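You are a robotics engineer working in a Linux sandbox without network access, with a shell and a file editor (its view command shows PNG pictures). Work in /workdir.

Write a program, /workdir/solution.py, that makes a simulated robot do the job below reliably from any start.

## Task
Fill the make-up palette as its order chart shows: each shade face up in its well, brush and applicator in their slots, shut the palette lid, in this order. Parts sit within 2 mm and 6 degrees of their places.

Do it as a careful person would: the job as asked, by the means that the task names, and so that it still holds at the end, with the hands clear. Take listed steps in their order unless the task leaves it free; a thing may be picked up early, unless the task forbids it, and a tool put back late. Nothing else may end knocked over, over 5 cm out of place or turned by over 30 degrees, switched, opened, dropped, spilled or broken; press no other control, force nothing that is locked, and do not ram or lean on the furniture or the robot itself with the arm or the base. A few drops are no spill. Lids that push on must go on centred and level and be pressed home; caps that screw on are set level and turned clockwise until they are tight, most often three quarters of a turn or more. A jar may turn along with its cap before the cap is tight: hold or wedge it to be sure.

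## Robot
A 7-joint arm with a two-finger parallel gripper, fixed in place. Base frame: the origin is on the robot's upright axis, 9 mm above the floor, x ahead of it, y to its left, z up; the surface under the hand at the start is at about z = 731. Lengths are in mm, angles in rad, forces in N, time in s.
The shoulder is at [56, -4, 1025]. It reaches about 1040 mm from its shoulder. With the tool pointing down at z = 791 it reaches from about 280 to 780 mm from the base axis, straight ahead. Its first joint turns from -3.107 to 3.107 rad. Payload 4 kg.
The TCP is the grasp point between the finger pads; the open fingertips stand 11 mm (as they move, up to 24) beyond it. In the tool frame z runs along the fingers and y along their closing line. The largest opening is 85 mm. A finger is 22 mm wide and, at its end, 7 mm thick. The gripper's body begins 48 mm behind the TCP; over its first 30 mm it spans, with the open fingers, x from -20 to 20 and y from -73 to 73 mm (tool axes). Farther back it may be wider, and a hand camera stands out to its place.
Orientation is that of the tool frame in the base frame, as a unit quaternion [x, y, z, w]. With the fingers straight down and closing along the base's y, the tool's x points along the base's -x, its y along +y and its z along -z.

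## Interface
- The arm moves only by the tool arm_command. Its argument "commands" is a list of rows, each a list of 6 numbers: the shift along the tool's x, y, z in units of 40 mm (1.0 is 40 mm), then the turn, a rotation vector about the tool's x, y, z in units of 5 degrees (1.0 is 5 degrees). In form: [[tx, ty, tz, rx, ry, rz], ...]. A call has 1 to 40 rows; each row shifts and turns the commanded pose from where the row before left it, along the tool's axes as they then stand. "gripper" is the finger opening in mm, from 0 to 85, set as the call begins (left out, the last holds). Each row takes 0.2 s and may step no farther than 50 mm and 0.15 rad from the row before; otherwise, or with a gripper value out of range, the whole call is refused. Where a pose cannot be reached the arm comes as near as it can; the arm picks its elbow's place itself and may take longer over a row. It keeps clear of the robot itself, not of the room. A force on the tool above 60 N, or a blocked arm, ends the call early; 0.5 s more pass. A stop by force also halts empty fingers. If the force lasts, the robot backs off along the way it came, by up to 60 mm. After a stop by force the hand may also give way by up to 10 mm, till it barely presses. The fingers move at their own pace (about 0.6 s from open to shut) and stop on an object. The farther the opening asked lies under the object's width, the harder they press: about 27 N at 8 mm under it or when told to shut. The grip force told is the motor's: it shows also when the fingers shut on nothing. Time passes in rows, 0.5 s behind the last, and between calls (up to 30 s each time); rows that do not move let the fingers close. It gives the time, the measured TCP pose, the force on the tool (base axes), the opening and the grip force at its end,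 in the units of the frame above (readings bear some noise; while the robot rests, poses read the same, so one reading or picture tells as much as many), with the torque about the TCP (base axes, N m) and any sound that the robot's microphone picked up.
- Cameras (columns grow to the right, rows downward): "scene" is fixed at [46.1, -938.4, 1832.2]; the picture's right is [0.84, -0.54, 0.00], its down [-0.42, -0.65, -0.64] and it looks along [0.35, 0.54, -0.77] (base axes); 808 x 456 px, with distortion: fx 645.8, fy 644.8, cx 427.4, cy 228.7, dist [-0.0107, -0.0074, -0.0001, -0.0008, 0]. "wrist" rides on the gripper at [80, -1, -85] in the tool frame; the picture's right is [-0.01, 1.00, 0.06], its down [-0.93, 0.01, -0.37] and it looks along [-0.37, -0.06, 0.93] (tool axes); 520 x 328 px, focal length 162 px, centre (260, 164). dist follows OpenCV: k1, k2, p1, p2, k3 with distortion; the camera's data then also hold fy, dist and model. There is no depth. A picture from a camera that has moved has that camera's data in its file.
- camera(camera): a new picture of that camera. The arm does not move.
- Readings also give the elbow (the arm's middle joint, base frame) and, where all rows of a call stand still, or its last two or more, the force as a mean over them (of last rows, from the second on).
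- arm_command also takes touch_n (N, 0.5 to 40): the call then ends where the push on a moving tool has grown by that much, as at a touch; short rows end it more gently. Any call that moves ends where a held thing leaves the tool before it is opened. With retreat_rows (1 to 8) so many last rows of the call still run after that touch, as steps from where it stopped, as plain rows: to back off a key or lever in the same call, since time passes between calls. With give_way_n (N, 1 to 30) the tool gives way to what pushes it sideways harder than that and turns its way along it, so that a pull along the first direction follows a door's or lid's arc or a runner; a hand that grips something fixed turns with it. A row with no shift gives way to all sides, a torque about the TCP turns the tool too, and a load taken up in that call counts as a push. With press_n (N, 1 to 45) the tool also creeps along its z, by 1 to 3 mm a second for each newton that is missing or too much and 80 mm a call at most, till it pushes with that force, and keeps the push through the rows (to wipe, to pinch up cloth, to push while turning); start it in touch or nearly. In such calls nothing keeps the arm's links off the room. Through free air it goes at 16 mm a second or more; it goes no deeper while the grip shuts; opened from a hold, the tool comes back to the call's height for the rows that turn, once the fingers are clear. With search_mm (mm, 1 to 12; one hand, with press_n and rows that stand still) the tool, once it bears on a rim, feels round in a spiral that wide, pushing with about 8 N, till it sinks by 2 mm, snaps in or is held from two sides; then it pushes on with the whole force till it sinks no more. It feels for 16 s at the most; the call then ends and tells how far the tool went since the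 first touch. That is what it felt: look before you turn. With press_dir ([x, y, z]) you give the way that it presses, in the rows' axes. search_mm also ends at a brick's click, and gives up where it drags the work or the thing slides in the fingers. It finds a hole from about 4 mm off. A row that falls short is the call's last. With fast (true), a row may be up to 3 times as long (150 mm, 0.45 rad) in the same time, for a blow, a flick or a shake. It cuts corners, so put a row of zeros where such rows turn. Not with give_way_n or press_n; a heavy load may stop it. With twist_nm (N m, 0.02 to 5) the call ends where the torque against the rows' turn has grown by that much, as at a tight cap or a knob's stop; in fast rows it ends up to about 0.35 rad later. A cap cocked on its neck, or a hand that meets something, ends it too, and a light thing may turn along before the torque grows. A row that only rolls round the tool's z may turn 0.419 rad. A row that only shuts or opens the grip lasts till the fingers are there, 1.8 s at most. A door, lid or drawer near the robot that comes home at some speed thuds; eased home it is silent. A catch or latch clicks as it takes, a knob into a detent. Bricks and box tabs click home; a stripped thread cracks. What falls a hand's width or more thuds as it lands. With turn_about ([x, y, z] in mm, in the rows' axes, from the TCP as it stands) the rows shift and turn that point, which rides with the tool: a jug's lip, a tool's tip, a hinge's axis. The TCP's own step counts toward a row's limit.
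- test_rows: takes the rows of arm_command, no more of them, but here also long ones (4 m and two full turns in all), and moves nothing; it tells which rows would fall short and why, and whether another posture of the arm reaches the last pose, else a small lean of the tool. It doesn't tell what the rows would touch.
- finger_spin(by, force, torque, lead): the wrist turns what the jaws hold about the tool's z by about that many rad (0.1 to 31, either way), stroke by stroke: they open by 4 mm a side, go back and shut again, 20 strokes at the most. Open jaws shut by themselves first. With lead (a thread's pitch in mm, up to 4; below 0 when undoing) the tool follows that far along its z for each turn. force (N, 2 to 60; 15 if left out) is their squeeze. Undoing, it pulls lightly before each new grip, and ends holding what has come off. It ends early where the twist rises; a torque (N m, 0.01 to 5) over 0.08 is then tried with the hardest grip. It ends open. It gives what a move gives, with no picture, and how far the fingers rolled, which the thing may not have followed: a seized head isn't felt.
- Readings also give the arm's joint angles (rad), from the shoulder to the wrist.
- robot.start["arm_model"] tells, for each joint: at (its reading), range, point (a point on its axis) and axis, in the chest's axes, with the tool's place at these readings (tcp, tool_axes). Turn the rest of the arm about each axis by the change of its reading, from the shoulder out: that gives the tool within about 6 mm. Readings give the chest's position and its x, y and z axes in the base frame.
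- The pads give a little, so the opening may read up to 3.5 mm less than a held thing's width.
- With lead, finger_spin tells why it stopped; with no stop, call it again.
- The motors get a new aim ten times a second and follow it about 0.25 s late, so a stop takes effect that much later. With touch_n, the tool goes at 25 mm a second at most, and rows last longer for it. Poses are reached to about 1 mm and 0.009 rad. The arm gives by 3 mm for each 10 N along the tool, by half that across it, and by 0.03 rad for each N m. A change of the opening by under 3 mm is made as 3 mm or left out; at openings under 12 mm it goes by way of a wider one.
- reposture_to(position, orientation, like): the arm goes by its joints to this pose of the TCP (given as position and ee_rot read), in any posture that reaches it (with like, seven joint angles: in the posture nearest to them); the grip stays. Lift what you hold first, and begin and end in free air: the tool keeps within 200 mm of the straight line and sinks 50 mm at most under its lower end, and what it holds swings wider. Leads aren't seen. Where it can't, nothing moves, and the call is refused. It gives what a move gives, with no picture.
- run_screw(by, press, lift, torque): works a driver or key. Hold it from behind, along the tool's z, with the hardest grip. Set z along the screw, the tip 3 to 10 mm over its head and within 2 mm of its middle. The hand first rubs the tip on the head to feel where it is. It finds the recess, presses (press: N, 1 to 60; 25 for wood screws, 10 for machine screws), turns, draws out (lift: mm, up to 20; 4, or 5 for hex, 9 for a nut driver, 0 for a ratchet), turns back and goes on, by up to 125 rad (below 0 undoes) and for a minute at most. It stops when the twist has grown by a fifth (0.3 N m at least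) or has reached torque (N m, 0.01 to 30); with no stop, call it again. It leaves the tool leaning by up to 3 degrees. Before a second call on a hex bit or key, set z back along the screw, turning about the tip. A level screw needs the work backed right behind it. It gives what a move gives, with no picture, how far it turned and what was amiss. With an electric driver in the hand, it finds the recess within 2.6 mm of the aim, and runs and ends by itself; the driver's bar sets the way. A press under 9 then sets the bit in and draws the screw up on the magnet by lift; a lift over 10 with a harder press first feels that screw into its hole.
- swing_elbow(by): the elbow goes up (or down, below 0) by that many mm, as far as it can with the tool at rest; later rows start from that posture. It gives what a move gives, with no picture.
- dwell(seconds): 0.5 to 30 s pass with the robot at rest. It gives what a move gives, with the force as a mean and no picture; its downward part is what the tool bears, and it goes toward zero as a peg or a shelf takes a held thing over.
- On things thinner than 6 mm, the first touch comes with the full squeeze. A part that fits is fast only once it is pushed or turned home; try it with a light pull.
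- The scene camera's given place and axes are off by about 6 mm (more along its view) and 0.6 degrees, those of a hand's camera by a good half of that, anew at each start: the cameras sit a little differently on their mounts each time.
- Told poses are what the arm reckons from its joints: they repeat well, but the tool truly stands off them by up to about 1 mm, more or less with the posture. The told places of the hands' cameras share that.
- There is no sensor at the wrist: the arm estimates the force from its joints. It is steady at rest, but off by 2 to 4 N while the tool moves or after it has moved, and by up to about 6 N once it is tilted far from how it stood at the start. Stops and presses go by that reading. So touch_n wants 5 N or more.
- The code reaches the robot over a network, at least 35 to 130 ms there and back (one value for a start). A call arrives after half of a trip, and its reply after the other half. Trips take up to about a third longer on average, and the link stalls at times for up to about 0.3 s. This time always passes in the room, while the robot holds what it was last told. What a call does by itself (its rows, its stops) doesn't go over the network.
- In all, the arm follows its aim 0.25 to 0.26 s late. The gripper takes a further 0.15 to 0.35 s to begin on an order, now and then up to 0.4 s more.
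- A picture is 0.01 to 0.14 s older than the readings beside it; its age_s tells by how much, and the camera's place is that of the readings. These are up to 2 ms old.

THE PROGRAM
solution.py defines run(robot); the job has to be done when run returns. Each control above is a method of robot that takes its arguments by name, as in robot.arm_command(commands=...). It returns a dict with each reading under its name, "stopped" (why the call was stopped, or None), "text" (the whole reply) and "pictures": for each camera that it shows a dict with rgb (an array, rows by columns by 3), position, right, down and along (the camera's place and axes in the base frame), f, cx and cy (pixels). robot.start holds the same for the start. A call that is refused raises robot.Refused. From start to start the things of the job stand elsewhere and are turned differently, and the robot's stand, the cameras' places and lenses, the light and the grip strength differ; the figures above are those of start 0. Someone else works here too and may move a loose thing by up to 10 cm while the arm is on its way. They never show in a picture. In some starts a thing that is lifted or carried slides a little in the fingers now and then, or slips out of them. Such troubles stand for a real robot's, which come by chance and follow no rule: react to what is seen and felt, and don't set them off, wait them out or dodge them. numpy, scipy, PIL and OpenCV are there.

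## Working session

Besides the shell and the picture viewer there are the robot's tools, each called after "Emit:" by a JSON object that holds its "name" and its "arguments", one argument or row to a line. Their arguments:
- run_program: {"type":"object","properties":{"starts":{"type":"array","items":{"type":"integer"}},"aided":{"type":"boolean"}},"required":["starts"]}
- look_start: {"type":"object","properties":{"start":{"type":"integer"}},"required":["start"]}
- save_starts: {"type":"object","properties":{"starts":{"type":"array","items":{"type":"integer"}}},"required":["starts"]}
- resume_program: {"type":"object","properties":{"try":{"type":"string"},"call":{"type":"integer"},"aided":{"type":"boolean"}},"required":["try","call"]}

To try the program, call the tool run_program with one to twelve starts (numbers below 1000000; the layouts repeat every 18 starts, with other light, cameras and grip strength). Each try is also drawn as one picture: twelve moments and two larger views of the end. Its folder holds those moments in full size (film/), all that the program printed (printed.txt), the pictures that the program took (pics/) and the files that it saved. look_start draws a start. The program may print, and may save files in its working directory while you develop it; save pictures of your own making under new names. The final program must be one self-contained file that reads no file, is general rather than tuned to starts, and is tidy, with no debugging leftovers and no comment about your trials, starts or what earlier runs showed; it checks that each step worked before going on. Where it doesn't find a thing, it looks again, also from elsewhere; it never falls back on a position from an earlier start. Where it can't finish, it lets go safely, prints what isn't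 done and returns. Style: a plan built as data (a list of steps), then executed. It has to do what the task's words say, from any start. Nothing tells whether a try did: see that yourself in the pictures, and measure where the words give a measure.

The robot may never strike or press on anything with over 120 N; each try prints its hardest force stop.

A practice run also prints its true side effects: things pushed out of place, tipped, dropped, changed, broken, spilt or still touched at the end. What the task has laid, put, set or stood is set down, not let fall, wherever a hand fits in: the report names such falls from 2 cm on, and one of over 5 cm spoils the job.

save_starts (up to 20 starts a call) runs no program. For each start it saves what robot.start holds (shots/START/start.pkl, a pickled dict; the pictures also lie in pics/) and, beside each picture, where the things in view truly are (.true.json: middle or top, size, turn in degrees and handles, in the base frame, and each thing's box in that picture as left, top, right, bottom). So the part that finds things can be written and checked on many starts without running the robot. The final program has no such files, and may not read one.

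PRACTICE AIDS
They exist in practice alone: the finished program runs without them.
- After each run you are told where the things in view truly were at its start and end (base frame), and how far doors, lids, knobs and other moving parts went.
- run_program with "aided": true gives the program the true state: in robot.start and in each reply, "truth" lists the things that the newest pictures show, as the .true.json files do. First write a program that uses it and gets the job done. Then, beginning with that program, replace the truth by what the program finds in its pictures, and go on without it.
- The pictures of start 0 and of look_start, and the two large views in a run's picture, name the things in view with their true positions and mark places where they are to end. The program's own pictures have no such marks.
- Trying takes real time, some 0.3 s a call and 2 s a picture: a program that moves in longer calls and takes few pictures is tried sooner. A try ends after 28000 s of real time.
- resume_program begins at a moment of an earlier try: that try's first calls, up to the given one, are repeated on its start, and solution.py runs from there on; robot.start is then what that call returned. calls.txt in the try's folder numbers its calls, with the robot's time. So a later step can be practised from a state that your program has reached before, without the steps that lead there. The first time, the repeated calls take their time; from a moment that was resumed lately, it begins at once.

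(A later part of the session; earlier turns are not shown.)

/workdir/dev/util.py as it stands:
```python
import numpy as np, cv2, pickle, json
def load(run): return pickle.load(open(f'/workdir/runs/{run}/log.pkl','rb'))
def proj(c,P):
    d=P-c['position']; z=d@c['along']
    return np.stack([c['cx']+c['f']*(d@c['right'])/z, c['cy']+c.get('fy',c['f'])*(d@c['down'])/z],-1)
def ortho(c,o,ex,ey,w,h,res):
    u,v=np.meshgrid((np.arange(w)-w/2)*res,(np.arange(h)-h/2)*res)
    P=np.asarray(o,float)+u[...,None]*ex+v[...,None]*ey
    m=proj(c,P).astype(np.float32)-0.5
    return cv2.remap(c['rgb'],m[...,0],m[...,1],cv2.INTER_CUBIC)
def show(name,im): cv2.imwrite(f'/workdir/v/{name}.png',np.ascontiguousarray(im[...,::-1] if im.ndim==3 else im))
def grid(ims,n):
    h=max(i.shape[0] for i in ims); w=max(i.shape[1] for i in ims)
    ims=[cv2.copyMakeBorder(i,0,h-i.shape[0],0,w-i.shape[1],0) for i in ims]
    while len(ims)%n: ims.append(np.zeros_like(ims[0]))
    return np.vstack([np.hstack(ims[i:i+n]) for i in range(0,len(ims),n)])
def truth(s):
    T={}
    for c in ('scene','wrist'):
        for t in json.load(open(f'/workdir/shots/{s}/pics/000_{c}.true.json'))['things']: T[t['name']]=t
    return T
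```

Emit:
{"name": "run_program", "arguments": {
  "starts": [12,8,9,10,11,14],
  "aided": true
}}

```text
start 12: the program ran to its end; ended at 46 s after 25 calls; force stops 0; side effects: none; picture: runs/009_start12/film.png
truly, at the start (base frame, mm): cream eyeshadow middle [484.0, -52.0, 739.0], turned -40.0 degrees; gold eyeshadow middle [460.0, 381.0, 739.0], turned -96.0 degrees; orange eyeshadow middle [660.0, 394.0, 739.0], turned 79.0 degrees; pink eyeshadow middle [440.0, 318.0, 739.0], turned -121.0 degrees; red eyeshadow middle [405.0, 476.0, 739.0], turned -8.0 degrees; purple eyeshadow middle [386.0, -41.0, 739.0], turned -51.0 degrees; teal eyeshadow middle [549.0, 568.0, 739.0], turned -128.0 degrees; brown eyeshadow middle [335.0, -110.0, 739.0], turned 26.0 degrees; black eyeshadow middle [642.0, 331.0, 739.0], turned -94.0 degrees; pink blusher middle [775.0, 45.0, 739.0], turned -40.0 degrees; brown bronzer middle [695.0, 469.0, 739.0], turned -118.0 degrees; eye brush middle [606.0, 1.0, 738.0], turned -98.0 degrees; sponge applicator middle [574.0, -133.0, 747.0], turned -92.0 degrees; palette lid middle [651.0, 201.0, 800.0], turned to 125.0 degrees (shut 0.0, open 125.0); price ticket middle [628.0, -287.0, 761.0], turned -89.0 degrees; grey swab cup middle [515.0, -393.0, 755.0], turned -83.0 degrees
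truly, at the end (base frame, mm): cream eyeshadow middle [484.0, -52.0, 739.0], turned -40.0 degrees; gold eyeshadow middle [460.0, 381.0, 739.0], turned -96.0 degrees; orange eyeshadow middle [660.0, 394.0, 739.0], turned 79.0 degrees; pink eyeshadow middle [440.0, 318.0, 739.0], turned -121.0 degrees; red eyeshadow middle [405.0, 476.0, 739.0], turned -8.0 degrees; purple eyeshadow middle [386.0, -41.0, 739.0], turned -51.0 degrees; teal eyeshadow middle [549.0, 568.0, 739.0], turned -128.0 degrees; brown eyeshadow middle [335.0, -110.0, 739.0], turned 26.0 degrees; black eyeshadow middle [642.0, 331.0, 739.0], turned -94.0 degrees; pink blusher middle [775.0, 45.0, 739.0], turned -40.0 degrees; brown bronzer middle [695.0, 469.0, 739.0], turned -118.0 degrees; eye brush middle [606.0, 1.0, 738.0], turned -98.0 degrees; sponge applicator middle [574.0, -133.0, 747.0], turned -92.0 degrees; palette lid middle [651.0, 201.0, 800.0], turned to 125.0 degrees (shut 0.0, open 125.0); palette case middle [543.0, 199.0, 744.0], turned -89.0 degrees; blue eyeshadow middle [512.0, 11.0, 739.0], turned -80.0 degrees
truly, parts that move: palette lid turns from 0 (shut) to 125 (open) degrees: 125 at the start, 125 to 125 on the way, 125 at the end

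start 8: the program ran to its end; ended at 50 s after 25 calls; force stops 0; side effects: none; picture: runs/009_start8/film.png
truly, at the start (base frame, mm): cream eyeshadow middle [719.0, 215.0, 744.0], turned 119.0 degrees; gold eyeshadow middle [518.0, 206.0, 744.0], turned -116.0 degrees; orange eyeshadow middle [456.0, -196.0, 744.0], turned 60.0 degrees; pink eyeshadow middle [393.0, -293.0, 744.0], turned 99.0 degrees; red eyeshadow middle [604.0, -185.0, 744.0], turned -169.0 degrees; purple eyeshadow middle [473.0, -280.0, 744.0], turned 53.0 degrees; teal eyeshadow middle [647.0, 283.0, 744.0], turned 102.0 degrees; brown eyeshadow middle [444.0, 102.0, 744.0], turned 61.0 degrees; black eyeshadow middle [405.0, 288.0, 744.0], turned -87.0 degrees; pink blusher middle [622.0, 157.0, 744.0], turned 106.0 degrees; brown bronzer middle [573.0, 228.0, 744.0], turned -149.0 degrees; eye brush middle [549.0, -248.0, 745.0], turned -87.0 degrees; sponge applicator middle [588.0, -364.0, 743.0], turned -76.0 degrees; palette lid middle [690.0, -1.0, 807.0], turned to 125.0 degrees (shut 0.0, open 125.0); palette case middle [579.0, 7.0, 750.0], turned -94.0 degrees; green eyeshadow middle [660.0, 222.0, 744.0], turned -94.0 degrees
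truly, at the end (base frame, mm): cream eyeshadow middle [719.0, 215.0, 744.0], turned 119.0 degrees; gold eyeshadow middle [518.0, 206.0, 744.0], turned -116.0 degrees; orange eyeshadow middle [456.0, -196.0, 744.0], turned 60.0 degrees; pink eyeshadow middle [393.0, -293.0, 744.0], turned 99.0 degrees; red eyeshadow middle [604.0, -185.0, 744.0], turned -169.0 degrees; purple eyeshadow middle [473.0, -280.0, 744.0], turned 53.0 degrees; teal eyeshadow middle [647.0, 283.0, 744.0], turned 102.0 degrees; brown eyeshadow middle [444.0, 102.0, 744.0], turned 61.0 degrees; black eyeshadow middle [405.0, 288.0, 744.0], turned -87.0 degrees; pink blusher middle [622.0, 157.0, 744.0], turned 106.0 degrees; brown bronzer middle [573.0, 228.0, 744.0], turned -149.0 degrees; eye brush middle [549.0, -248.0, 745.0], turned -87.0 degrees; sponge applicator middle [588.0, -364.0, 743.0], turned -76.0 degrees; palette lid middle [690.0, -1.0, 807.0], turned to 125.0 degrees (shut 0.0, open 125.0); palette case middle [579.0, 7.0, 750.0], turned -94.0 degrees; blue eyeshadow middle [477.0, -137.0, 744.0], turned -68.0 degrees
truly, parts that move: palette lid turns from 0 (shut) to 125 (open) degrees: 125 at the start, 125 to 125 on the way, 125 at the end

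start 9: the program ran to its end; ended at 49 s after 25 calls; force stops 0; side effects: none; picture: runs/009_start9/film.png
truly, at the start (base frame, mm): cream eyeshadow middle [444.0, 313.0, 738.0], turned -168.0 degrees; gold eyeshadow middle [479.0, 389.0, 738.0], turned -93.0 degrees; orange eyeshadow middle [837.0, 288.0, 738.0], turned 5.0 degrees; pink eyeshadow middle [757.0, -34.0, 738.0], turned 110.0 degrees; red eyeshadow middle [409.0, -68.0, 738.0], turned -150.0 degrees; purple eyeshadow middle [466.0, 208.0, 738.0], turned -2.0 degrees; teal eyeshadow middle [452.0, 121.0, 738.0], turned 144.0 degrees; brown eyeshadow middle [727.0, -333.0, 738.0], turned -155.0 degrees; black eyeshadow middle [594.0, -146.0, 738.0], turned 74.0 degrees; pink blusher middle [460.0, -9.0, 738.0], turned 27.0 degrees; brown bronzer middle [575.0, 297.0, 738.0], turned -29.0 degrees; eye brush middle [691.0, -154.0, 736.0], turned -53.0 degrees; sponge applicator middle [540.0, -169.0, 736.0], turned -89.0 degrees; palette lid middle [706.0, 44.0, 803.0], turned to 121.1 degrees (shut 0.0, open 125.0); palette case middle [600.0, 48.0, 743.0], turned -92.0 degrees; blue eyeshadow middle [521.0, -121.0, 738.0], turned -65.0 degrees
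truly, at the end (base frame, mm): cream eyeshadow middle [444.0, 313.0, 738.0], turned -168.0 degrees; gold eyeshadow middle [479.0, 389.0, 738.0], turned -93.0 degrees; orange eyeshadow middle [837.0, 288.0, 738.0], turned 5.0 degrees; pink eyeshadow middle [757.0, -34.0, 738.0], turned 110.0 degrees; red eyeshadow middle [409.0, -68.0, 738.0], turned -150.0 degrees; purple eyeshadow middle [466.0, 208.0, 738.0], turned -2.0 degrees; teal eyeshadow middle [452.0, 121.0, 738.0], turned 144.0 degrees; brown eyeshadow middle [727.0, -333.0, 738.0], turned -155.0 degrees; black eyeshadow middle [594.0, -146.0, 738.0], turned 74.0 degrees; pink blusher middle [460.0, -9.0, 738.0], turned 27.0 degrees; brown bronzer middle [575.0, 297.0, 738.0], turned -29.0 degrees; eye brush middle [691.0, -154.0, 736.0], turned -53.0 degrees; sponge applicator middle [540.0, -169.0, 736.0], turned -89.0 degrees; palette lid middle [706.0, 44.0, 803.0], turned to 121.1 degrees (shut 0.0, open 125.0); palette case middle [600.0, 48.0, 743.0], turned -92.0 degrees; blue eyeshadow middle [521.0, -121.0, 738.0], turned -65.0 degrees
truly, parts that move: palette lid turns from 0 (shut) to 125 (open) degrees: 121.1 at the start, 121.1 to 121.1 on the way, 121.1 at the end

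start 10: the program ran to its end; ended at 43 s after 25 calls; force stops 0; side effects: none; picture: runs/009_start10/film.png
truly, at the start (base frame, mm): cream eyeshadow middle [617.0, -345.0, 748.0], turned -109.0 degrees; gold eyeshadow middle [700.0, 155.0, 748.0], turned -12.0 degrees; orange eyeshadow middle [627.0, -223.0, 748.0], turned 82.0 degrees; pink eyeshadow middle [594.0, -406.0, 748.0], turned -140.0 degrees; red eyeshadow middle [713.0, 357.0, 748.0], turned 50.0 degrees; purple eyeshadow middle [405.0, 76.0, 748.0], turned -107.0 degrees; teal eyeshadow middle [787.0, 118.0, 748.0], turned 71.0 degrees; brown eyeshadow middle [429.0, -117.0, 748.0], turned -123.0 degrees; black eyeshadow middle [689.0, 238.0, 748.0], turned -79.0 degrees; pink blusher middle [532.0, -279.0, 748.0], turned -114.0 degrees; brown bronzer middle [443.0, 168.0, 748.0], turned -109.0 degrees; eye brush middle [448.0, -201.0, 747.0], turned -88.0 degrees; sponge applicator middle [684.0, -262.0, 747.0], turned -88.0 degrees; palette lid middle [675.0, -43.0, 811.0], turned to 125.0 degrees (shut 0.0, open 125.0); blue eyeshadow middle [551.0, -192.0, 748.0], turned -89.0 degrees; grey swab cup middle [479.0, -565.0, 765.0], turned -106.0 degrees
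truly, at the end (base frame, mm): cream eyeshadow middle [617.0, -345.0, 748.0], turned -109.0 degrees; gold eyeshadow middle [700.0, 155.0, 748.0], turned -12.0 degrees; orange eyeshadow middle [627.0, -223.0, 748.0], turned 82.0 degrees; pink eyeshadow middle [594.0, -406.0, 748.0], turned -140.0 degrees; red eyeshadow middle [713.0, 357.0, 748.0], turned 50.0 degrees; purple eyeshadow middle [405.0, 76.0, 748.0], turned -107.0 degrees; teal eyeshadow middle [787.0, 118.0, 748.0], turned 71.0 degrees; brown eyeshadow middle [429.0, -117.0, 748.0], turned -123.0 degrees; black eyeshadow middle [689.0, 238.0, 748.0], turned -79.0 degrees; pink blusher middle [532.0, -279.0, 748.0], turned -114.0 degrees; brown bronzer middle [443.0, 168.0, 748.0], turned -109.0 degrees; eye brush middle [448.0, -201.0, 747.0], turned -88.0 degrees; sponge applicator middle [684.0, -262.0, 747.0], turned -88.0 degrees; palette lid middle [675.0, -43.0, 811.0], turned to 125.0 degrees (shut 0.0, open 125.0); palette case middle [564.0, -44.0, 754.0], turned -90.0 degrees; blue eyeshadow middle [551.0, -192.0, 748.0], turned -89.0 degrees
truly, parts that move: palette lid turns from 0 (shut) to 125 (open) degrees: 125 at the start, 125 to 125 on the way, 125 at the end

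start 11: the program ran to its end; ended at 52 s after 25 calls; force stops 0; side effects: none; picture: runs/009_start11/film.png
truly, at the start (base frame, mm): cream eyeshadow middle [345.0, -89.0, 746.0], turned -35.0 degrees; gold eyeshadow middle [433.0, -172.0, 746.0], turned 38.0 degrees; orange eyeshadow middle [423.0, -102.0, 746.0], turned -139.0 degrees; pink eyeshadow middle [445.0, 178.0, 746.0], turned -44.0 degrees; red eyeshadow middle [372.0, 277.0, 746.0], turned 22.0 degrees; purple eyeshadow middle [777.0, -197.0, 746.0], turned 33.0 degrees; teal eyeshadow middle [466.0, 110.0, 746.0], turned -2.0 degrees; brown eyeshadow middle [598.0, 388.0, 746.0], turned 143.0 degrees; black eyeshadow middle [591.0, 290.0, 746.0], turned 67.0 degrees; pink blusher middle [748.0, 175.0, 746.0], turned -65.0 degrees; brown bronzer middle [434.0, -40.0, 746.0], turned 37.0 degrees; eye brush middle [547.0, -215.0, 745.0], turned -70.0 degrees; sponge applicator middle [524.0, -164.0, 745.0], turned -63.0 degrees; palette lid middle [678.0, 45.0, 808.0], turned to 118.4 degrees (shut 0.0, open 125.0); blue eyeshadow middle [501.0, -102.0, 746.0], turned -83.0 degrees; palette case middle [582.0, 47.0, 751.0], turned -92.0 degrees
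truly, at the end (base frame, mm): cream eyeshadow middle [345.0, -89.0, 746.0], turned -35.0 degrees; gold eyeshadow middle [433.0, -172.0, 746.0], turned 38.0 degrees; orange eyeshadow middle [423.0, -102.0, 746.0], turned -139.0 degrees; pink eyeshadow middle [445.0, 178.0, 746.0], turned -44.0 degrees; red eyeshadow middle [372.0, 277.0, 746.0], turned 22.0 degrees; teal eyeshadow middle [466.0, 110.0, 746.0], turned -2.0 degrees; brown eyeshadow middle [598.0, 388.0, 746.0], turned 143.0 degrees; black eyeshadow middle [591.0, 290.0, 746.0], turned 67.0 degrees; pink blusher middle [748.0, 175.0, 746.0], turned -65.0 degrees; brown bronzer middle [434.0, -40.0, 746.0], turned 37.0 degrees; eye brush middle [547.0, -215.0, 745.0], turned -70.0 degrees; sponge applicator middle [524.0, -164.0, 745.0], turned -63.0 degrees; palette lid middle [678.0, 45.0, 808.0], turned to 118.4 degrees (shut 0.0, open 125.0); palette case middle [582.0, 47.0, 751.0], turned -92.0 degrees; blue eyeshadow middle [501.0, -102.0, 746.0], turned -83.0 degrees; green eyeshadow middle [701.0, 237.0, 746.0], turned -131.0 degrees
truly, parts that move: palette lid turns from 0 (shut) to 125 (open) degrees: 118.4 at the start, 118.4 to 118.4 on the way, 118.4 at the end

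start 14: the program crashed; ended at 0 s after 1 calls; force stops 0; side effects: none; picture: runs/009_start14/film.png
truly, at the start (base frame, mm): cream eyeshadow middle [838.0, -215.0, 749.0], turned -26.0 degrees; gold eyeshadow middle [722.0, -110.0, 749.0], turned -167.0 degrees; orange eyeshadow middle [721.0, 121.0, 749.0], turned -115.0 degrees; pink eyeshadow middle [686.0, 292.0, 749.0], turned 35.0 degrees; red eyeshadow middle [506.0, 240.0, 749.0], turned 67.0 degrees; purple eyeshadow middle [562.0, -166.0, 749.0], turned 113.0 degrees; teal eyeshadow middle [456.0, -60.0, 749.0], turned 3.0 degrees; brown eyeshadow middle [489.0, 319.0, 749.0], turned -111.0 degrees; black eyeshadow middle [655.0, -141.0, 749.0], turned -53.0 degrees; pink blusher middle [684.0, 395.0, 749.0], turned -173.0 degrees; brown bronzer middle [578.0, 378.0, 749.0], turned 117.0 degrees; eye brush middle [647.0, -182.0, 748.0], turned -87.0 degrees; sponge applicator middle [735.0, -214.0, 748.0], turned -101.0 degrees; palette lid middle [685.0, 57.0, 813.0], turned to 119.6 degrees (shut 0.0, open 125.0); blue eyeshadow middle [510.0, -90.0, 749.0], turned -69.0 degrees; palette case middle [585.0, 48.0, 755.0], turned -85.0 degrees
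truly, at the end (base frame, mm): cream eyeshadow middle [838.0, -215.0, 749.0], turned -26.0 degrees; gold eyeshadow middle [722.0, -110.0, 749.0], turned -167.0 degrees; orange eyeshadow middle [721.0, 121.0, 749.0], turned -115.0 degrees; pink eyeshadow middle [686.0, 292.0, 749.0], turned 35.0 degrees; red eyeshadow middle [506.0, 240.0, 749.0], turned 67.0 degrees; purple eyeshadow middle [562.0, -166.0, 749.0], turned 113.0 degrees; teal eyeshadow middle [456.0, -60.0, 749.0], turned 3.0 degrees; brown eyeshadow middle [489.0, 319.0, 749.0], turned -111.0 degrees; black eyeshadow middle [655.0, -141.0, 749.0], turned -53.0 degrees; pink blusher middle [684.0, 395.0, 749.0], turned -173.0 degrees; brown bronzer middle [578.0, 378.0, 749.0], turned 117.0 degrees; eye brush middle [647.0, -182.0, 748.0], turned -87.0 degrees; sponge applicator middle [735.0, -214.0, 748.0], turned -101.0 degrees; palette lid middle [685.0, 57.0, 813.0], turned to 119.6 degrees (shut 0.0, open 125.0); blue eyeshadow middle [510.0, -90.0, 749.0], turned -69.0 degrees; palette case middle [585.0, 48.0, 755.0], turned -85.0 degrees
truly, parts that move: palette lid turns from 0 (shut) to 125 (open) degrees: 119.6 at the start, 119.6 to 119.6 on the way, 119.6 at the end
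Traceback (most recent call last):
  File "solution.py", line 19, in run
    d=robot.reposture_to(position=[450,0,1050],orientation=[0,1,0,0],like=[-0.8*k,0.7,-1.6*k,1.55,-2.45*k,-1.6,-0.8*k]); print(d['joint angles'],d['clock'],d['position'],d['stopped'])
Refused: it found no way there; nothing moved
```

```bash
cd /workdir/dev; cat > p0_head.py <<'EOF'
"""Fill a make-up palette as its order chart shows, then shut its lid.

The hand camera surveys the table, is calibrated on the palette and reads the chart. The order
becomes a list of steps, and each step checks its own outcome. Lengths are in mm, angles in rad.
A pose is [x, y, z, yaw, tilt, roll]; with all angles zero the fingers point down and the camera
is on the robot's side of the hand.
"""
import heapq
import itertools
from dataclasses import dataclass, field, replace

import cv2
import numpy as np
from scipy import ndimage
from scipy.optimize import least_squares
from scipy.spatial.transform import Rotation

DEG = np.pi / 180
UP = np.array([0.0, 0.0, 1.0])
FINGERS_DOWN = np.diag([-1.0, 1.0, -1.0])

# The product's proportions at scale 1; its real scale is measured. In the palette's own axes the
# first runs from the front edge to the hinge, the second to the left.
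CASE_HALF = (60.0, 95.0)
CASE_TOP = 15.0
HINGE = 61.5
LID_LENGTH, LID_THICKNESS = 122.0, 8.0
WELL_DEPTH, WELL_PLAY = 4.6, 0.6
PART_SIZE = {"round": (28.0, 28.0, 8.0), "oblong": (46.0, 34.0, 8.0), "tool": (48.0, 10.0, 6.0)}
WELLS = ([("oblong", a, -63.5) for a in (27.0, -27.0)]
         + [("round", a, b) for b in (47.0, -23.0, 12.0) for a in (35.0, 0.0, -35.0)]
         + [("tool", a, 77.3) for a in (27.0, -27.0)])


class Trouble(Exception):
    """A step did not work out."""


# ------------------------------------------------------------------------------------ geometry

def wrap(angle, period=2 * np.pi):
    return (angle + period / 2) % period - period / 2


def heading(yaw):
    return np.array([np.cos(yaw), np.sin(yaw), 0.0])


def turned(points, yaw):
    """Points turned about the upright axis."""
    c, s = np.cos(yaw), np.sin(yaw)
    return np.asarray(points, float) @ np.array([[c, s, 0], [-s, c, 0], [0, 0, 1]])


def at_height(point, z):
    return np.array([point[0], point[1], z], float)


def pose(point, yaw=0.0, tilt=0.0, roll=0.0):
    return np.array([point[0], point[1], point[2], yaw, tilt, roll], float)


def shifted(p, shift):
    return np.r_[p[:3] + shift, p[3:]]


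def tool_axes(p):
    """The tool's axes, as columns, for one pose or many."""
    angles = np.asarray(p)[..., 3:] * [1, -1, 1]
    return Rotation.from_euler("ZYX", angles).as_matrix() @ FINGERS_DOWN


def circle_outline(radius, count=32):
    """Points and outward normals of a level circle."""
    normals = np.array([heading(a) for a in np.arange(count) * 2 * np.pi / count])
    return radius * normals, normals


def box_outline(half_length, half_width, corner=2.0, spacing=2.5):
    """Points and outward normals of a level rectangle, without its corners."""
    points, normals = [], []
    for side in range(4):
        out, half = (half_length, half_width) if side % 2 == 0 else (half_width, half_length)
        normal, along = heading(side * np.pi / 2), heading((side + 1) * np.pi / 2)
        count = max(3, int(2 * (half - corner) / spacing) + 1)
        for t in np.linspace(corner - half, half - corner, count):
            points.append(out * normal + t * along)
            normals.append(normal)
    return np.array(points), np.array(normals)


def part_outline(kind, grow=0.0):
    length, width, _ = PART_SIZE[kind]
    if kind == "round":
        return circle_outline(width / 2 + grow)
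    return box_outline(length / 2 + grow, width / 2 + grow)


def disc(radius):
    size = 2 * int(round(radius)) + 1
    return cv2.getStructuringElement(cv2.MORPH_ELLIPSE, (size, size))


class Grid:
    """A level raster in the base frame: rows along x, columns along y."""

    def __init__(self, low, high, cell):
        self.low, self.cell = np.array(low[:2], float), cell
        xs, ys = (np.arange(low[i], high[i], cell) for i in (0, 1))
        self.xy = np.stack(np.meshgrid(xs, ys, indexing="ij"), -1)
        self.shape = self.xy.shape[:2]

    def points(self, z):
        return np.dstack([self.xy, np.full(self.shape, z)])

    def index(self, points):
        ij = np.rint((points[..., :2] - self.low) / self.cell).astype(int)
        return np.clip(ij[..., 0], 0, self.shape[0] - 1), np.clip(ij[..., 1], 0, self.shape[1] - 1)


# ---------------------------------------------------------------------------------------- hand

def fingertip(opening):
    """How far the fingertips stand beyond the TCP."""
    return float(np.interp(opening, [0, 12, 30, 45, 60, 72, 85],
                           [23.8, 23.9, 23.2, 21.3, 18.5, 15.4, 10.8]))


def hand_boxes(opening):
    """The hand as boxes (low corner, high corner) in the tool frame, from the fingers back."""
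    tip, gap = fingertip(opening), opening / 2
    finger = [(11, 7, tip - 19, tip), (11, 13, tip - 38, tip - 19),
              (14, 22, tip - 46, tip - 36), (20, 31, tip - 68, tip - 43)]
    boxes = []
    for half, thick, back, front in finger:
        boxes.append(((-half, gap, back), (half, gap + thick, front)))
        boxes.append(((-half, -gap - thick, back), (half, -gap, front)))
    knuckle = max(64.0, gap + 31)
    return boxes + [((-20, -knuckle, -95), (20, knuckle, -50)),
                    ((-38, -38, -140), (38, 38, -80)),
                    ((-58, -20, -130), (-38, 20, -78)),
                    ((62, -20, -120), (105, 20, -73)),
                    ((38, -48, -170), (82, 48, -120)),
                    ((-42, -42, -300), (42, 42, -140))]


def hand_rays(opening):
    """Boxes of the hand that can hide something from its camera."""
    return hand_boxes(opening)[:10]
EOF
cat > p1_view.py <<'EOF'


# -------------------------------------------------------------------------------------- vision

class View:
    """A picture of the hand camera. `mount` is the camera's calibration, shared by all views:
    a shift and a turn in the camera's axes, and the relative error of its focal length."""

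    def __init__(self, picture, tool, opening, mount):
        self.rgb = np.asarray(picture["rgb"], np.float32)
        self.told_place = np.array(picture["position"], float)
        self.told_axes = np.array([picture[k] for k in ("right", "down", "along")], float).T
        self.focal = picture["f"]
        self.centre = np.array([picture["cx"], picture["cy"]]) - 0.5
        self.tool, self.opening, self.mount = tool, opening, mount
        self.lab = None

    def camera(self, mount=None):
        mount = self.mount if mount is None else mount
        return (self.told_place + self.told_axes @ mount[:3],
                self.told_axes @ Rotation.from_rotvec(mount[3:6]).as_matrix(),
                self.focal * (1 + mount[6]))

    @property
    def place(self):
        return self.camera()[0]

    def project(self, points, mount=None):
        place, axes, focal = self.camera(mount)
        local = (points - place) @ axes
        return self.centre + focal * local[..., :2] / np.maximum(local[..., 2:], 1e-2)

    def rays(self, pixels):
        _, axes, focal = self.camera()
        flat = (np.asarray(pixels, float) - self.centre) / focal
        return flat @ axes[:, :2].T + axes[:, 2]

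    def on_level(self, pixels, z):
        rays = self.rays(pixels)
        return self.place + rays * (z - self.place[2]) / np.minimum(rays[..., 2:], -1e-3)

    def open_pixels(self, margin=1.5):
        """Pixels that the hand does not cover."""
        mask = np.ones(self.rgb.shape[:2], np.uint8)
        axes = tool_axes(self.tool)
        for low, high in hand_rays(self.opening):
            limits = zip(np.subtract(low, margin), np.add(high, margin))
            corners = np.array(list(itertools.product(*limits))) @ axes.T + self.tool[:3]
            pixels = np.clip(self.project(corners), -4000, 4000)
            cv2.fillConvexPoly(mask, cv2.convexHull(np.rint(pixels).astype(np.int32)), 0)
        mask[[0, -1]] = 0
        mask[:, [0, -1]] = 0
        return mask

    def balance(self, table_z):
        """Set `lab`: colours as they would be on a neutral table of standard brightness."""
        rows, columns = np.indices(self.rgb.shape[:2])
        spots = self.on_level(np.dstack([columns, rows]), table_z)
        near = np.linalg.norm(spots[..., :2] - self.place[:2], axis=-1) < 450
        span = np.linalg.norm(spots[..., :2], axis=-1)
        usable = near & (span > 300) & (span < 900) & (self.open_pixels(5) > 0)
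        colours = cv2.blur(self.rgb, (5, 5))[usable][::3] + 1
        colours = colours[colours.sum(1) > 0.7 * np.percentile(colours.sum(1), 70)]
        tint = np.log(colours[:, [0, 2]] / colours[:, [1]])
        middle = np.median(tint[tint[:, 0] <= np.percentile(tint[:, 0], 50)], axis=0)
        for _ in range(3):
            distance = np.linalg.norm(tint - middle, axis=1)
            plain = distance <= max(0.035, np.percentile(distance, 10))
            middle = tint[plain].mean(0)
        white = np.median(colours[plain], axis=0)
        self.lab = cv2.cvtColor(np.clip(self.rgb * (0.6 / white), 0, 1), cv2.COLOR_RGB2Lab)


def sample(image, pixels):
    pixels = np.clip(np.asarray(pixels, np.float32), -9, 9999)
    flat = pixels if pixels.ndim == 3 else pixels.reshape(1, -1, 2)
    values = cv2.remap(image, flat[..., 0], flat[..., 1], cv2.INTER_LINEAR)
    return values.reshape(pixels.shape[:-1] + image.shape[2:])


def find_edges(view, image, points, normals, span, least, margin=1.5):
    """Look along each outline normal, `span` pixels each way, for the steepest rise of `image`.
    Gives the indices of the points that have one, its pixels and the normals in the picture."""
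    pixels = view.project(points)
    along = view.project(points + 0.3 * np.cross(UP, normals)) - pixels
    across = along[:, ::-1] * [1, -1]
    across /= np.maximum(np.linalg.norm(across, axis=1, keepdims=True), 1e-9)
    across *= np.sign(np.sum(across * (view.project(points + 0.3 * normals) - pixels), 1))[:, None]
    steps = np.arange(-span - 1.5, span + 1.51, 0.25)
    lines = pixels[:, None] + steps[:, None] * across[:, None]
    seen = sample(view.open_pixels(margin).astype(np.float32), lines).min(1) > 0.99
    slope = 4 * ndimage.gaussian_filter1d(sample(image, lines), 2.2, axis=1, order=1)[:, 5:-5]
    best = slope.argmax(1)
    found = np.flatnonzero(seen & (best > 0) & (best < slope.shape[1] - 1) & (slope.max(1) > least))
    before, peak, after = (slope[found, best[found] + k] for k in (-1, 0, 1))
    offset = steps[5 + best[found]] + 0.125 * (before - after) / (before - 2 * peak + after - 1e-9)
    return found, pixels[found] + offset[:, None] * across[found], across[found]


def mosaic(views, grid, z):
    """The colours that most views show on a level."""
    layers = []
    for view in views:
        pixels = view.project(grid.points(z))
        seen = sample(view.open_pixels(6), pixels) > 0
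        layers.append(np.ma.array(sample(view.lab, pixels), mask=np.dstack([~seen] * 3)))
    return np.ma.median(np.ma.stack(layers), axis=0).filled(0).astype(np.float32)


# ------------------------------------------------------------------------------------- palette

@dataclass
class Palette:
    centre: np.ndarray      # middle of the case's top face
    yaw: float              # direction from the front edge to the hinge
    scale: float

    def point(self, local):
        return self.centre + self.scale * turned(local, self.yaw)

    def local(self, points):
        return turned(points - self.centre, -self.yaw) / self.scale

    def well(self, index):
        return self.point([*WELLS[index][1:], 0.0])

    def on_lid(self, angle, out, side=0.0, over=0.0):
        """The point `out` from the hinge and `over` the lid's inner side, with the lid at `angle`."""
        c, s = np.cos(angle), np.sin(angle)
        return self.point(np.stack(np.broadcast_arrays(
            HINGE - out * c + over * s, side, out * s + over * c), -1))


def spot_palette(views, table_z):
    """Rough place of the palette: a pink plate in a dark frame. Gives it with a score up to 2."""
    grid = Grid((250, -650), (950, 650), 4.0)
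    lab = mosaic(views, grid, table_z + CASE_TOP)
    dark = np.clip((56 - lab[..., 0]) / 10, 0, 1) * (lab[..., 0] > 20) * (lab[..., 1] < 4)
    pink = np.clip(lab[..., 1] / 5, 0, 1) * (lab[..., 1] < 20) * (lab[..., 2] < 14)
    offsets = Grid((-160, -160), (161, 161), grid.cell).points(0.0)
    best = (-np.inf, None)
    for yaw, scale in itertools.product(np.arange(-90, 90, 3) * DEG, (0.92, 1.0, 1.08)):
        beyond = (np.abs(turned(offsets, -yaw)[..., :2]) / scale - CASE_HALF).max(-1)
        inside, frame, around = (((beyond > a) & (beyond <= b)).astype(np.float32)
                                 for a, b in ((-99, 0), (2, 12), (20, 32)))
        inside, frame, around = (m / m.sum() for m in (inside, frame, around))
        score = (cv2.filter2D(pink.astype(np.float32), -1, inside - frame)
                 + cv2.filter2D(dark.astype(np.float32), -1, frame - around))
        spot = np.unravel_index(score.argmax(), score.shape)
        if score[spot] > best[0]:
            centre = at_height(grid.xy[spot], table_z + CASE_TOP)
            facing = yaw if heading(yaw) @ centre > 0 else wrap(yaw + np.pi)
            best = (score[spot], Palette(centre, facing, scale))
    return best[1], best[0]


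def palette_edges(view, palette, empty, span, margin=1.5):
    """Edges of the case and of its empty wells: their points in the palette, pixels and normals."""
    light = np.log(view.lab[..., 0] + 10)
    points, normals = box_outline(*CASE_HALF, corner=8.0, spacing=3.0)
    far = np.sum((palette.local(view.place) - points) * normals, 1) < 0
    outlines = [(points[far], normals[far], -light - 0.02 * view.lab[..., 1], 0.04)]
    if len(empty):
        rims = [part_outline(WELLS[i][0], WELL_PLAY) for i in empty]
        outlines.append((np.vstack([p + [*WELLS[i][1:], 0] for i, (p, _) in zip(empty, rims)]),
                         np.vstack([n for _, n in rims]), light, 0.02))
    edges = []
    for points, normals, image, least in outlines:
        found, pixels, across = find_edges(view, image, palette.point(points),
                                           turned(normals, palette.yaw), span, least, margin)
        edges.append((points[found], pixels, across))
    return [np.vstack(column) for column in zip(*edges)]


def fit_palette(views, palette, empty, spans, free):
    """Fit the first `free` of: x, y, yaw, height, scale and the camera's mount, to the edges.
    Gives the palette, the share of the edges that agree with it, and their number."""
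    mount = views[0].mount
    state = np.r_[palette.centre[:2], palette.yaw, palette.centre[2], palette.scale, mount]
    doubt = np.array([30, 30, 0.3, 20, 0.1, 5, 5, 8, 0.01, 0.01, 0.01, 0.01])[:free]
    prior = np.r_[state[:5], np.zeros(7)][:free]

    def unpack(values):
        full = np.r_[values, state[free:]]
        return Palette(full[[0, 1, 3]], full[2], full[4]), full[5:]

    def misses(values, edges):
        guess, guess_mount = unpack(values)
        return np.concatenate(
            [np.sum((view.project(guess.point(local), guess_mount) - pixels) * across, 1)
             for view, (local, pixels, across) in zip(views, edges)]
            + [0.3 * (values - prior) / doubt])

    for span in spans:
        edges = [palette_edges(view, palette, empty, span, 1.5 if span < 3 else 5) for view in views]
        fit = least_squares(misses, state[:free], x_scale=doubt, loss="cauchy",
                            f_scale=0.2 * span, args=(edges,))
        state[:free] = fit.x
        palette, mount[:] = unpack(fit.x)
    agree = np.abs(fit.fun[:-free]) < 0.7
    return palette, agree.sum() / max(len(agree), 1), agree.sum()
EOF
cat > data.py <<'EOF'
import glob,sys,time
from util import *
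for f in sorted(glob.glob('/workdir/dev/p[0-9]*.py')): exec(compile(open(f).read(),f,'exec'))
np.set_printoptions(precision=2,suppress=True,linewidth=200)
SETS=['008_start2','008_start4','008_start7','008_start13','008_start17','009_start12','009_start8','009_start9','009_start10','009_start11']
def topose(d):
    e=Rotation.from_matrix(Rotation.from_quat(d['ee_rot']).as_matrix()@FINGERS_DOWN).as_euler('ZYX')*[1,-1,1]
    return np.r_[d['position'],e]
def dataset(run):
    L=load(run); mount=np.zeros(7)
    V=[View(d['pictures']['wrist'],topose(d.get('at',d)),d.get('at',d)['width'],mount) for d in L]
    T={t['name']:t for d in L for t in d['truth']}
    for v in V: v.balance(740)
    return V,T
def calibrated(run):
    V,T=dataset(run); m,c,y,s=pickle.load(open(f'/workdir/dev/cal_{run}.pkl','rb')); V[0].mount[:]=m
    return V,T,Palette(c,y,s)
def torgb(lab): return (cv2.cvtColor(np.float32(lab),cv2.COLOR_Lab2RGB)*255).astype(np.uint8)
EOF
cat > t1.py <<'EOF'
from data import *
ims=[]
for run in SETS:
    V,T=dataset(run); t0=time.time()
    P,sc=spot_palette(V[:8],740); c=T['palette case']
    print(run,'true',c['centre'][:2],c['foot_top_z'][1],c['yaw']+90,round(c['size'][0]/190,3),'spot',P.centre,round(P.yaw/DEG),P.scale,round(float(sc),2))
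    P,sh,n=fit_palette(V[8:9],P,range(13),(6,4,2),3)
    for v in V[8:]: pass
    P,sh,n=fit_palette(V[8:],P,range(13),(8,6,4,2.5,1.5,1.5),12)
    print('   cal',P.centre,round(P.yaw/DEG,2),round(P.scale,4),round(sh,2),n,V[0].mount[:3],V[0].mount[3:6]/DEG,round(V[0].mount[6],4),round(time.time()-t0,1))
    pickle.dump((V[0].mount,P.centre,P.yaw,P.scale),open(f'cal_{run}.pkl','wb'))
    ims.append(torgb(mosaic(V[:8],Grid((200,-700),(1000,750),2.),P.centre[2]-7)))
show('a',grid(ims[:6],2))
EOF
python3 t1.py
```

```text
008_start2 true [580.0, 197.0] 759.0 4.0 1.021 spot [578. 198. 755.] 3 1.08 1.58
   cal [579.67 197.3  757.41] 4.08 1.022 0.93 2960 [-1.24  1.05  0.84] [ 0.21 -0.06  0.35] 0.0055 1.2
008_start4 true [644.0, 242.0] 750.0 41.0 1.016 spot [642. 226. 755.] 42 1.08 1.46
   cal [645.08 241.08 748.21] 40.81 1.0215 0.93 2975 [ 0.88  0.71 -2.66] [-0.35  0.03  0.16] 0.008 1.2
008_start7 true [584.0, 58.0] 750.0 -1.0 0.942 spot [578.  62. 755.] 0 1.0 1.49
   cal [584.86  59.54 747.16] -1.28 0.9522 0.91 2810 [-3.69  2.19 -0.21] [ 0.22 -0.18 -0.19] 0.0074 1.2
008_start13 true [607.0, 167.0] 748.0 4.0 0.984 spot [598. 170. 755.] 3 1.0 1.29
   cal [606.61 167.44 746.62] 3.82 0.9927 0.93 2886 [-3.69  2.76 -6.96] [ 0.04 -0.24 -0.14] 0.0083 1.2
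008_start17 true [612.0, -131.0] 756.0 -5.0 0.932 spot [ 606. -130.  755.] -6 1.0 1.59
   cal [ 612.11 -131.13  755.54] -5.24 0.9394 0.95 2865 [-3.38  1.61 -0.16] [-0.22 -0.1   0.02] 0.0036 1.2
009_start12 true [543.0, 199.0] 750.0 1.0 1.037 spot [546. 190. 755.] 0 1.08 1.37
   cal [543.41 198.98 750.56] 1.24 1.0429 0.94 2972 [  0.28  -0.32 -12.7 ] [ 0.45 -0.18 -0.57] 0.008 1.2
009_start8 true [579.0, 7.0] 756.0 -4.0 1.068 spot [574.  14. 755.] -3 1.08 1.6
   cal [579.35   6.82 755.24] -4.34 1.0739 0.91 2962 [-3.17  5.25  0.62] [ 0.31 -0.42  0.04] 0.0041 1.2
009_start9 true [600.0, 48.0] 749.0 -2.0 1.058 spot [590.  54. 755.] -3 1.08 1.66
   cal [600.35  47.82 748.07] -2.09 1.0646 0.94 3003 [-2.87  2.25  1.34] [-0.29 -0.17  0.4 ] 0.0063 1.2
009_start10 true [564.0, -44.0] 760.0 0.0 1.074 spot [570. -46. 755.] -3 1.08 1.45
   cal [564.03 -43.59 758.87] -0.05 1.0827 0.94 2974 [ 0.64 -3.54 -0.85] [ 0.05 -0.1   0.14] 0.0107 1.2
009_start11 true [582.0, 47.0] 756.0 -2.0 0.974 spot [586.  50. 755.] 0 1.0 1.41
   cal [582.14  48.79 755.41] -1.67 0.977 0.93 2906 [-2.19 -0.35  5.23] [ 0.33 -0.01  0.38] 0.0101 1.2
```

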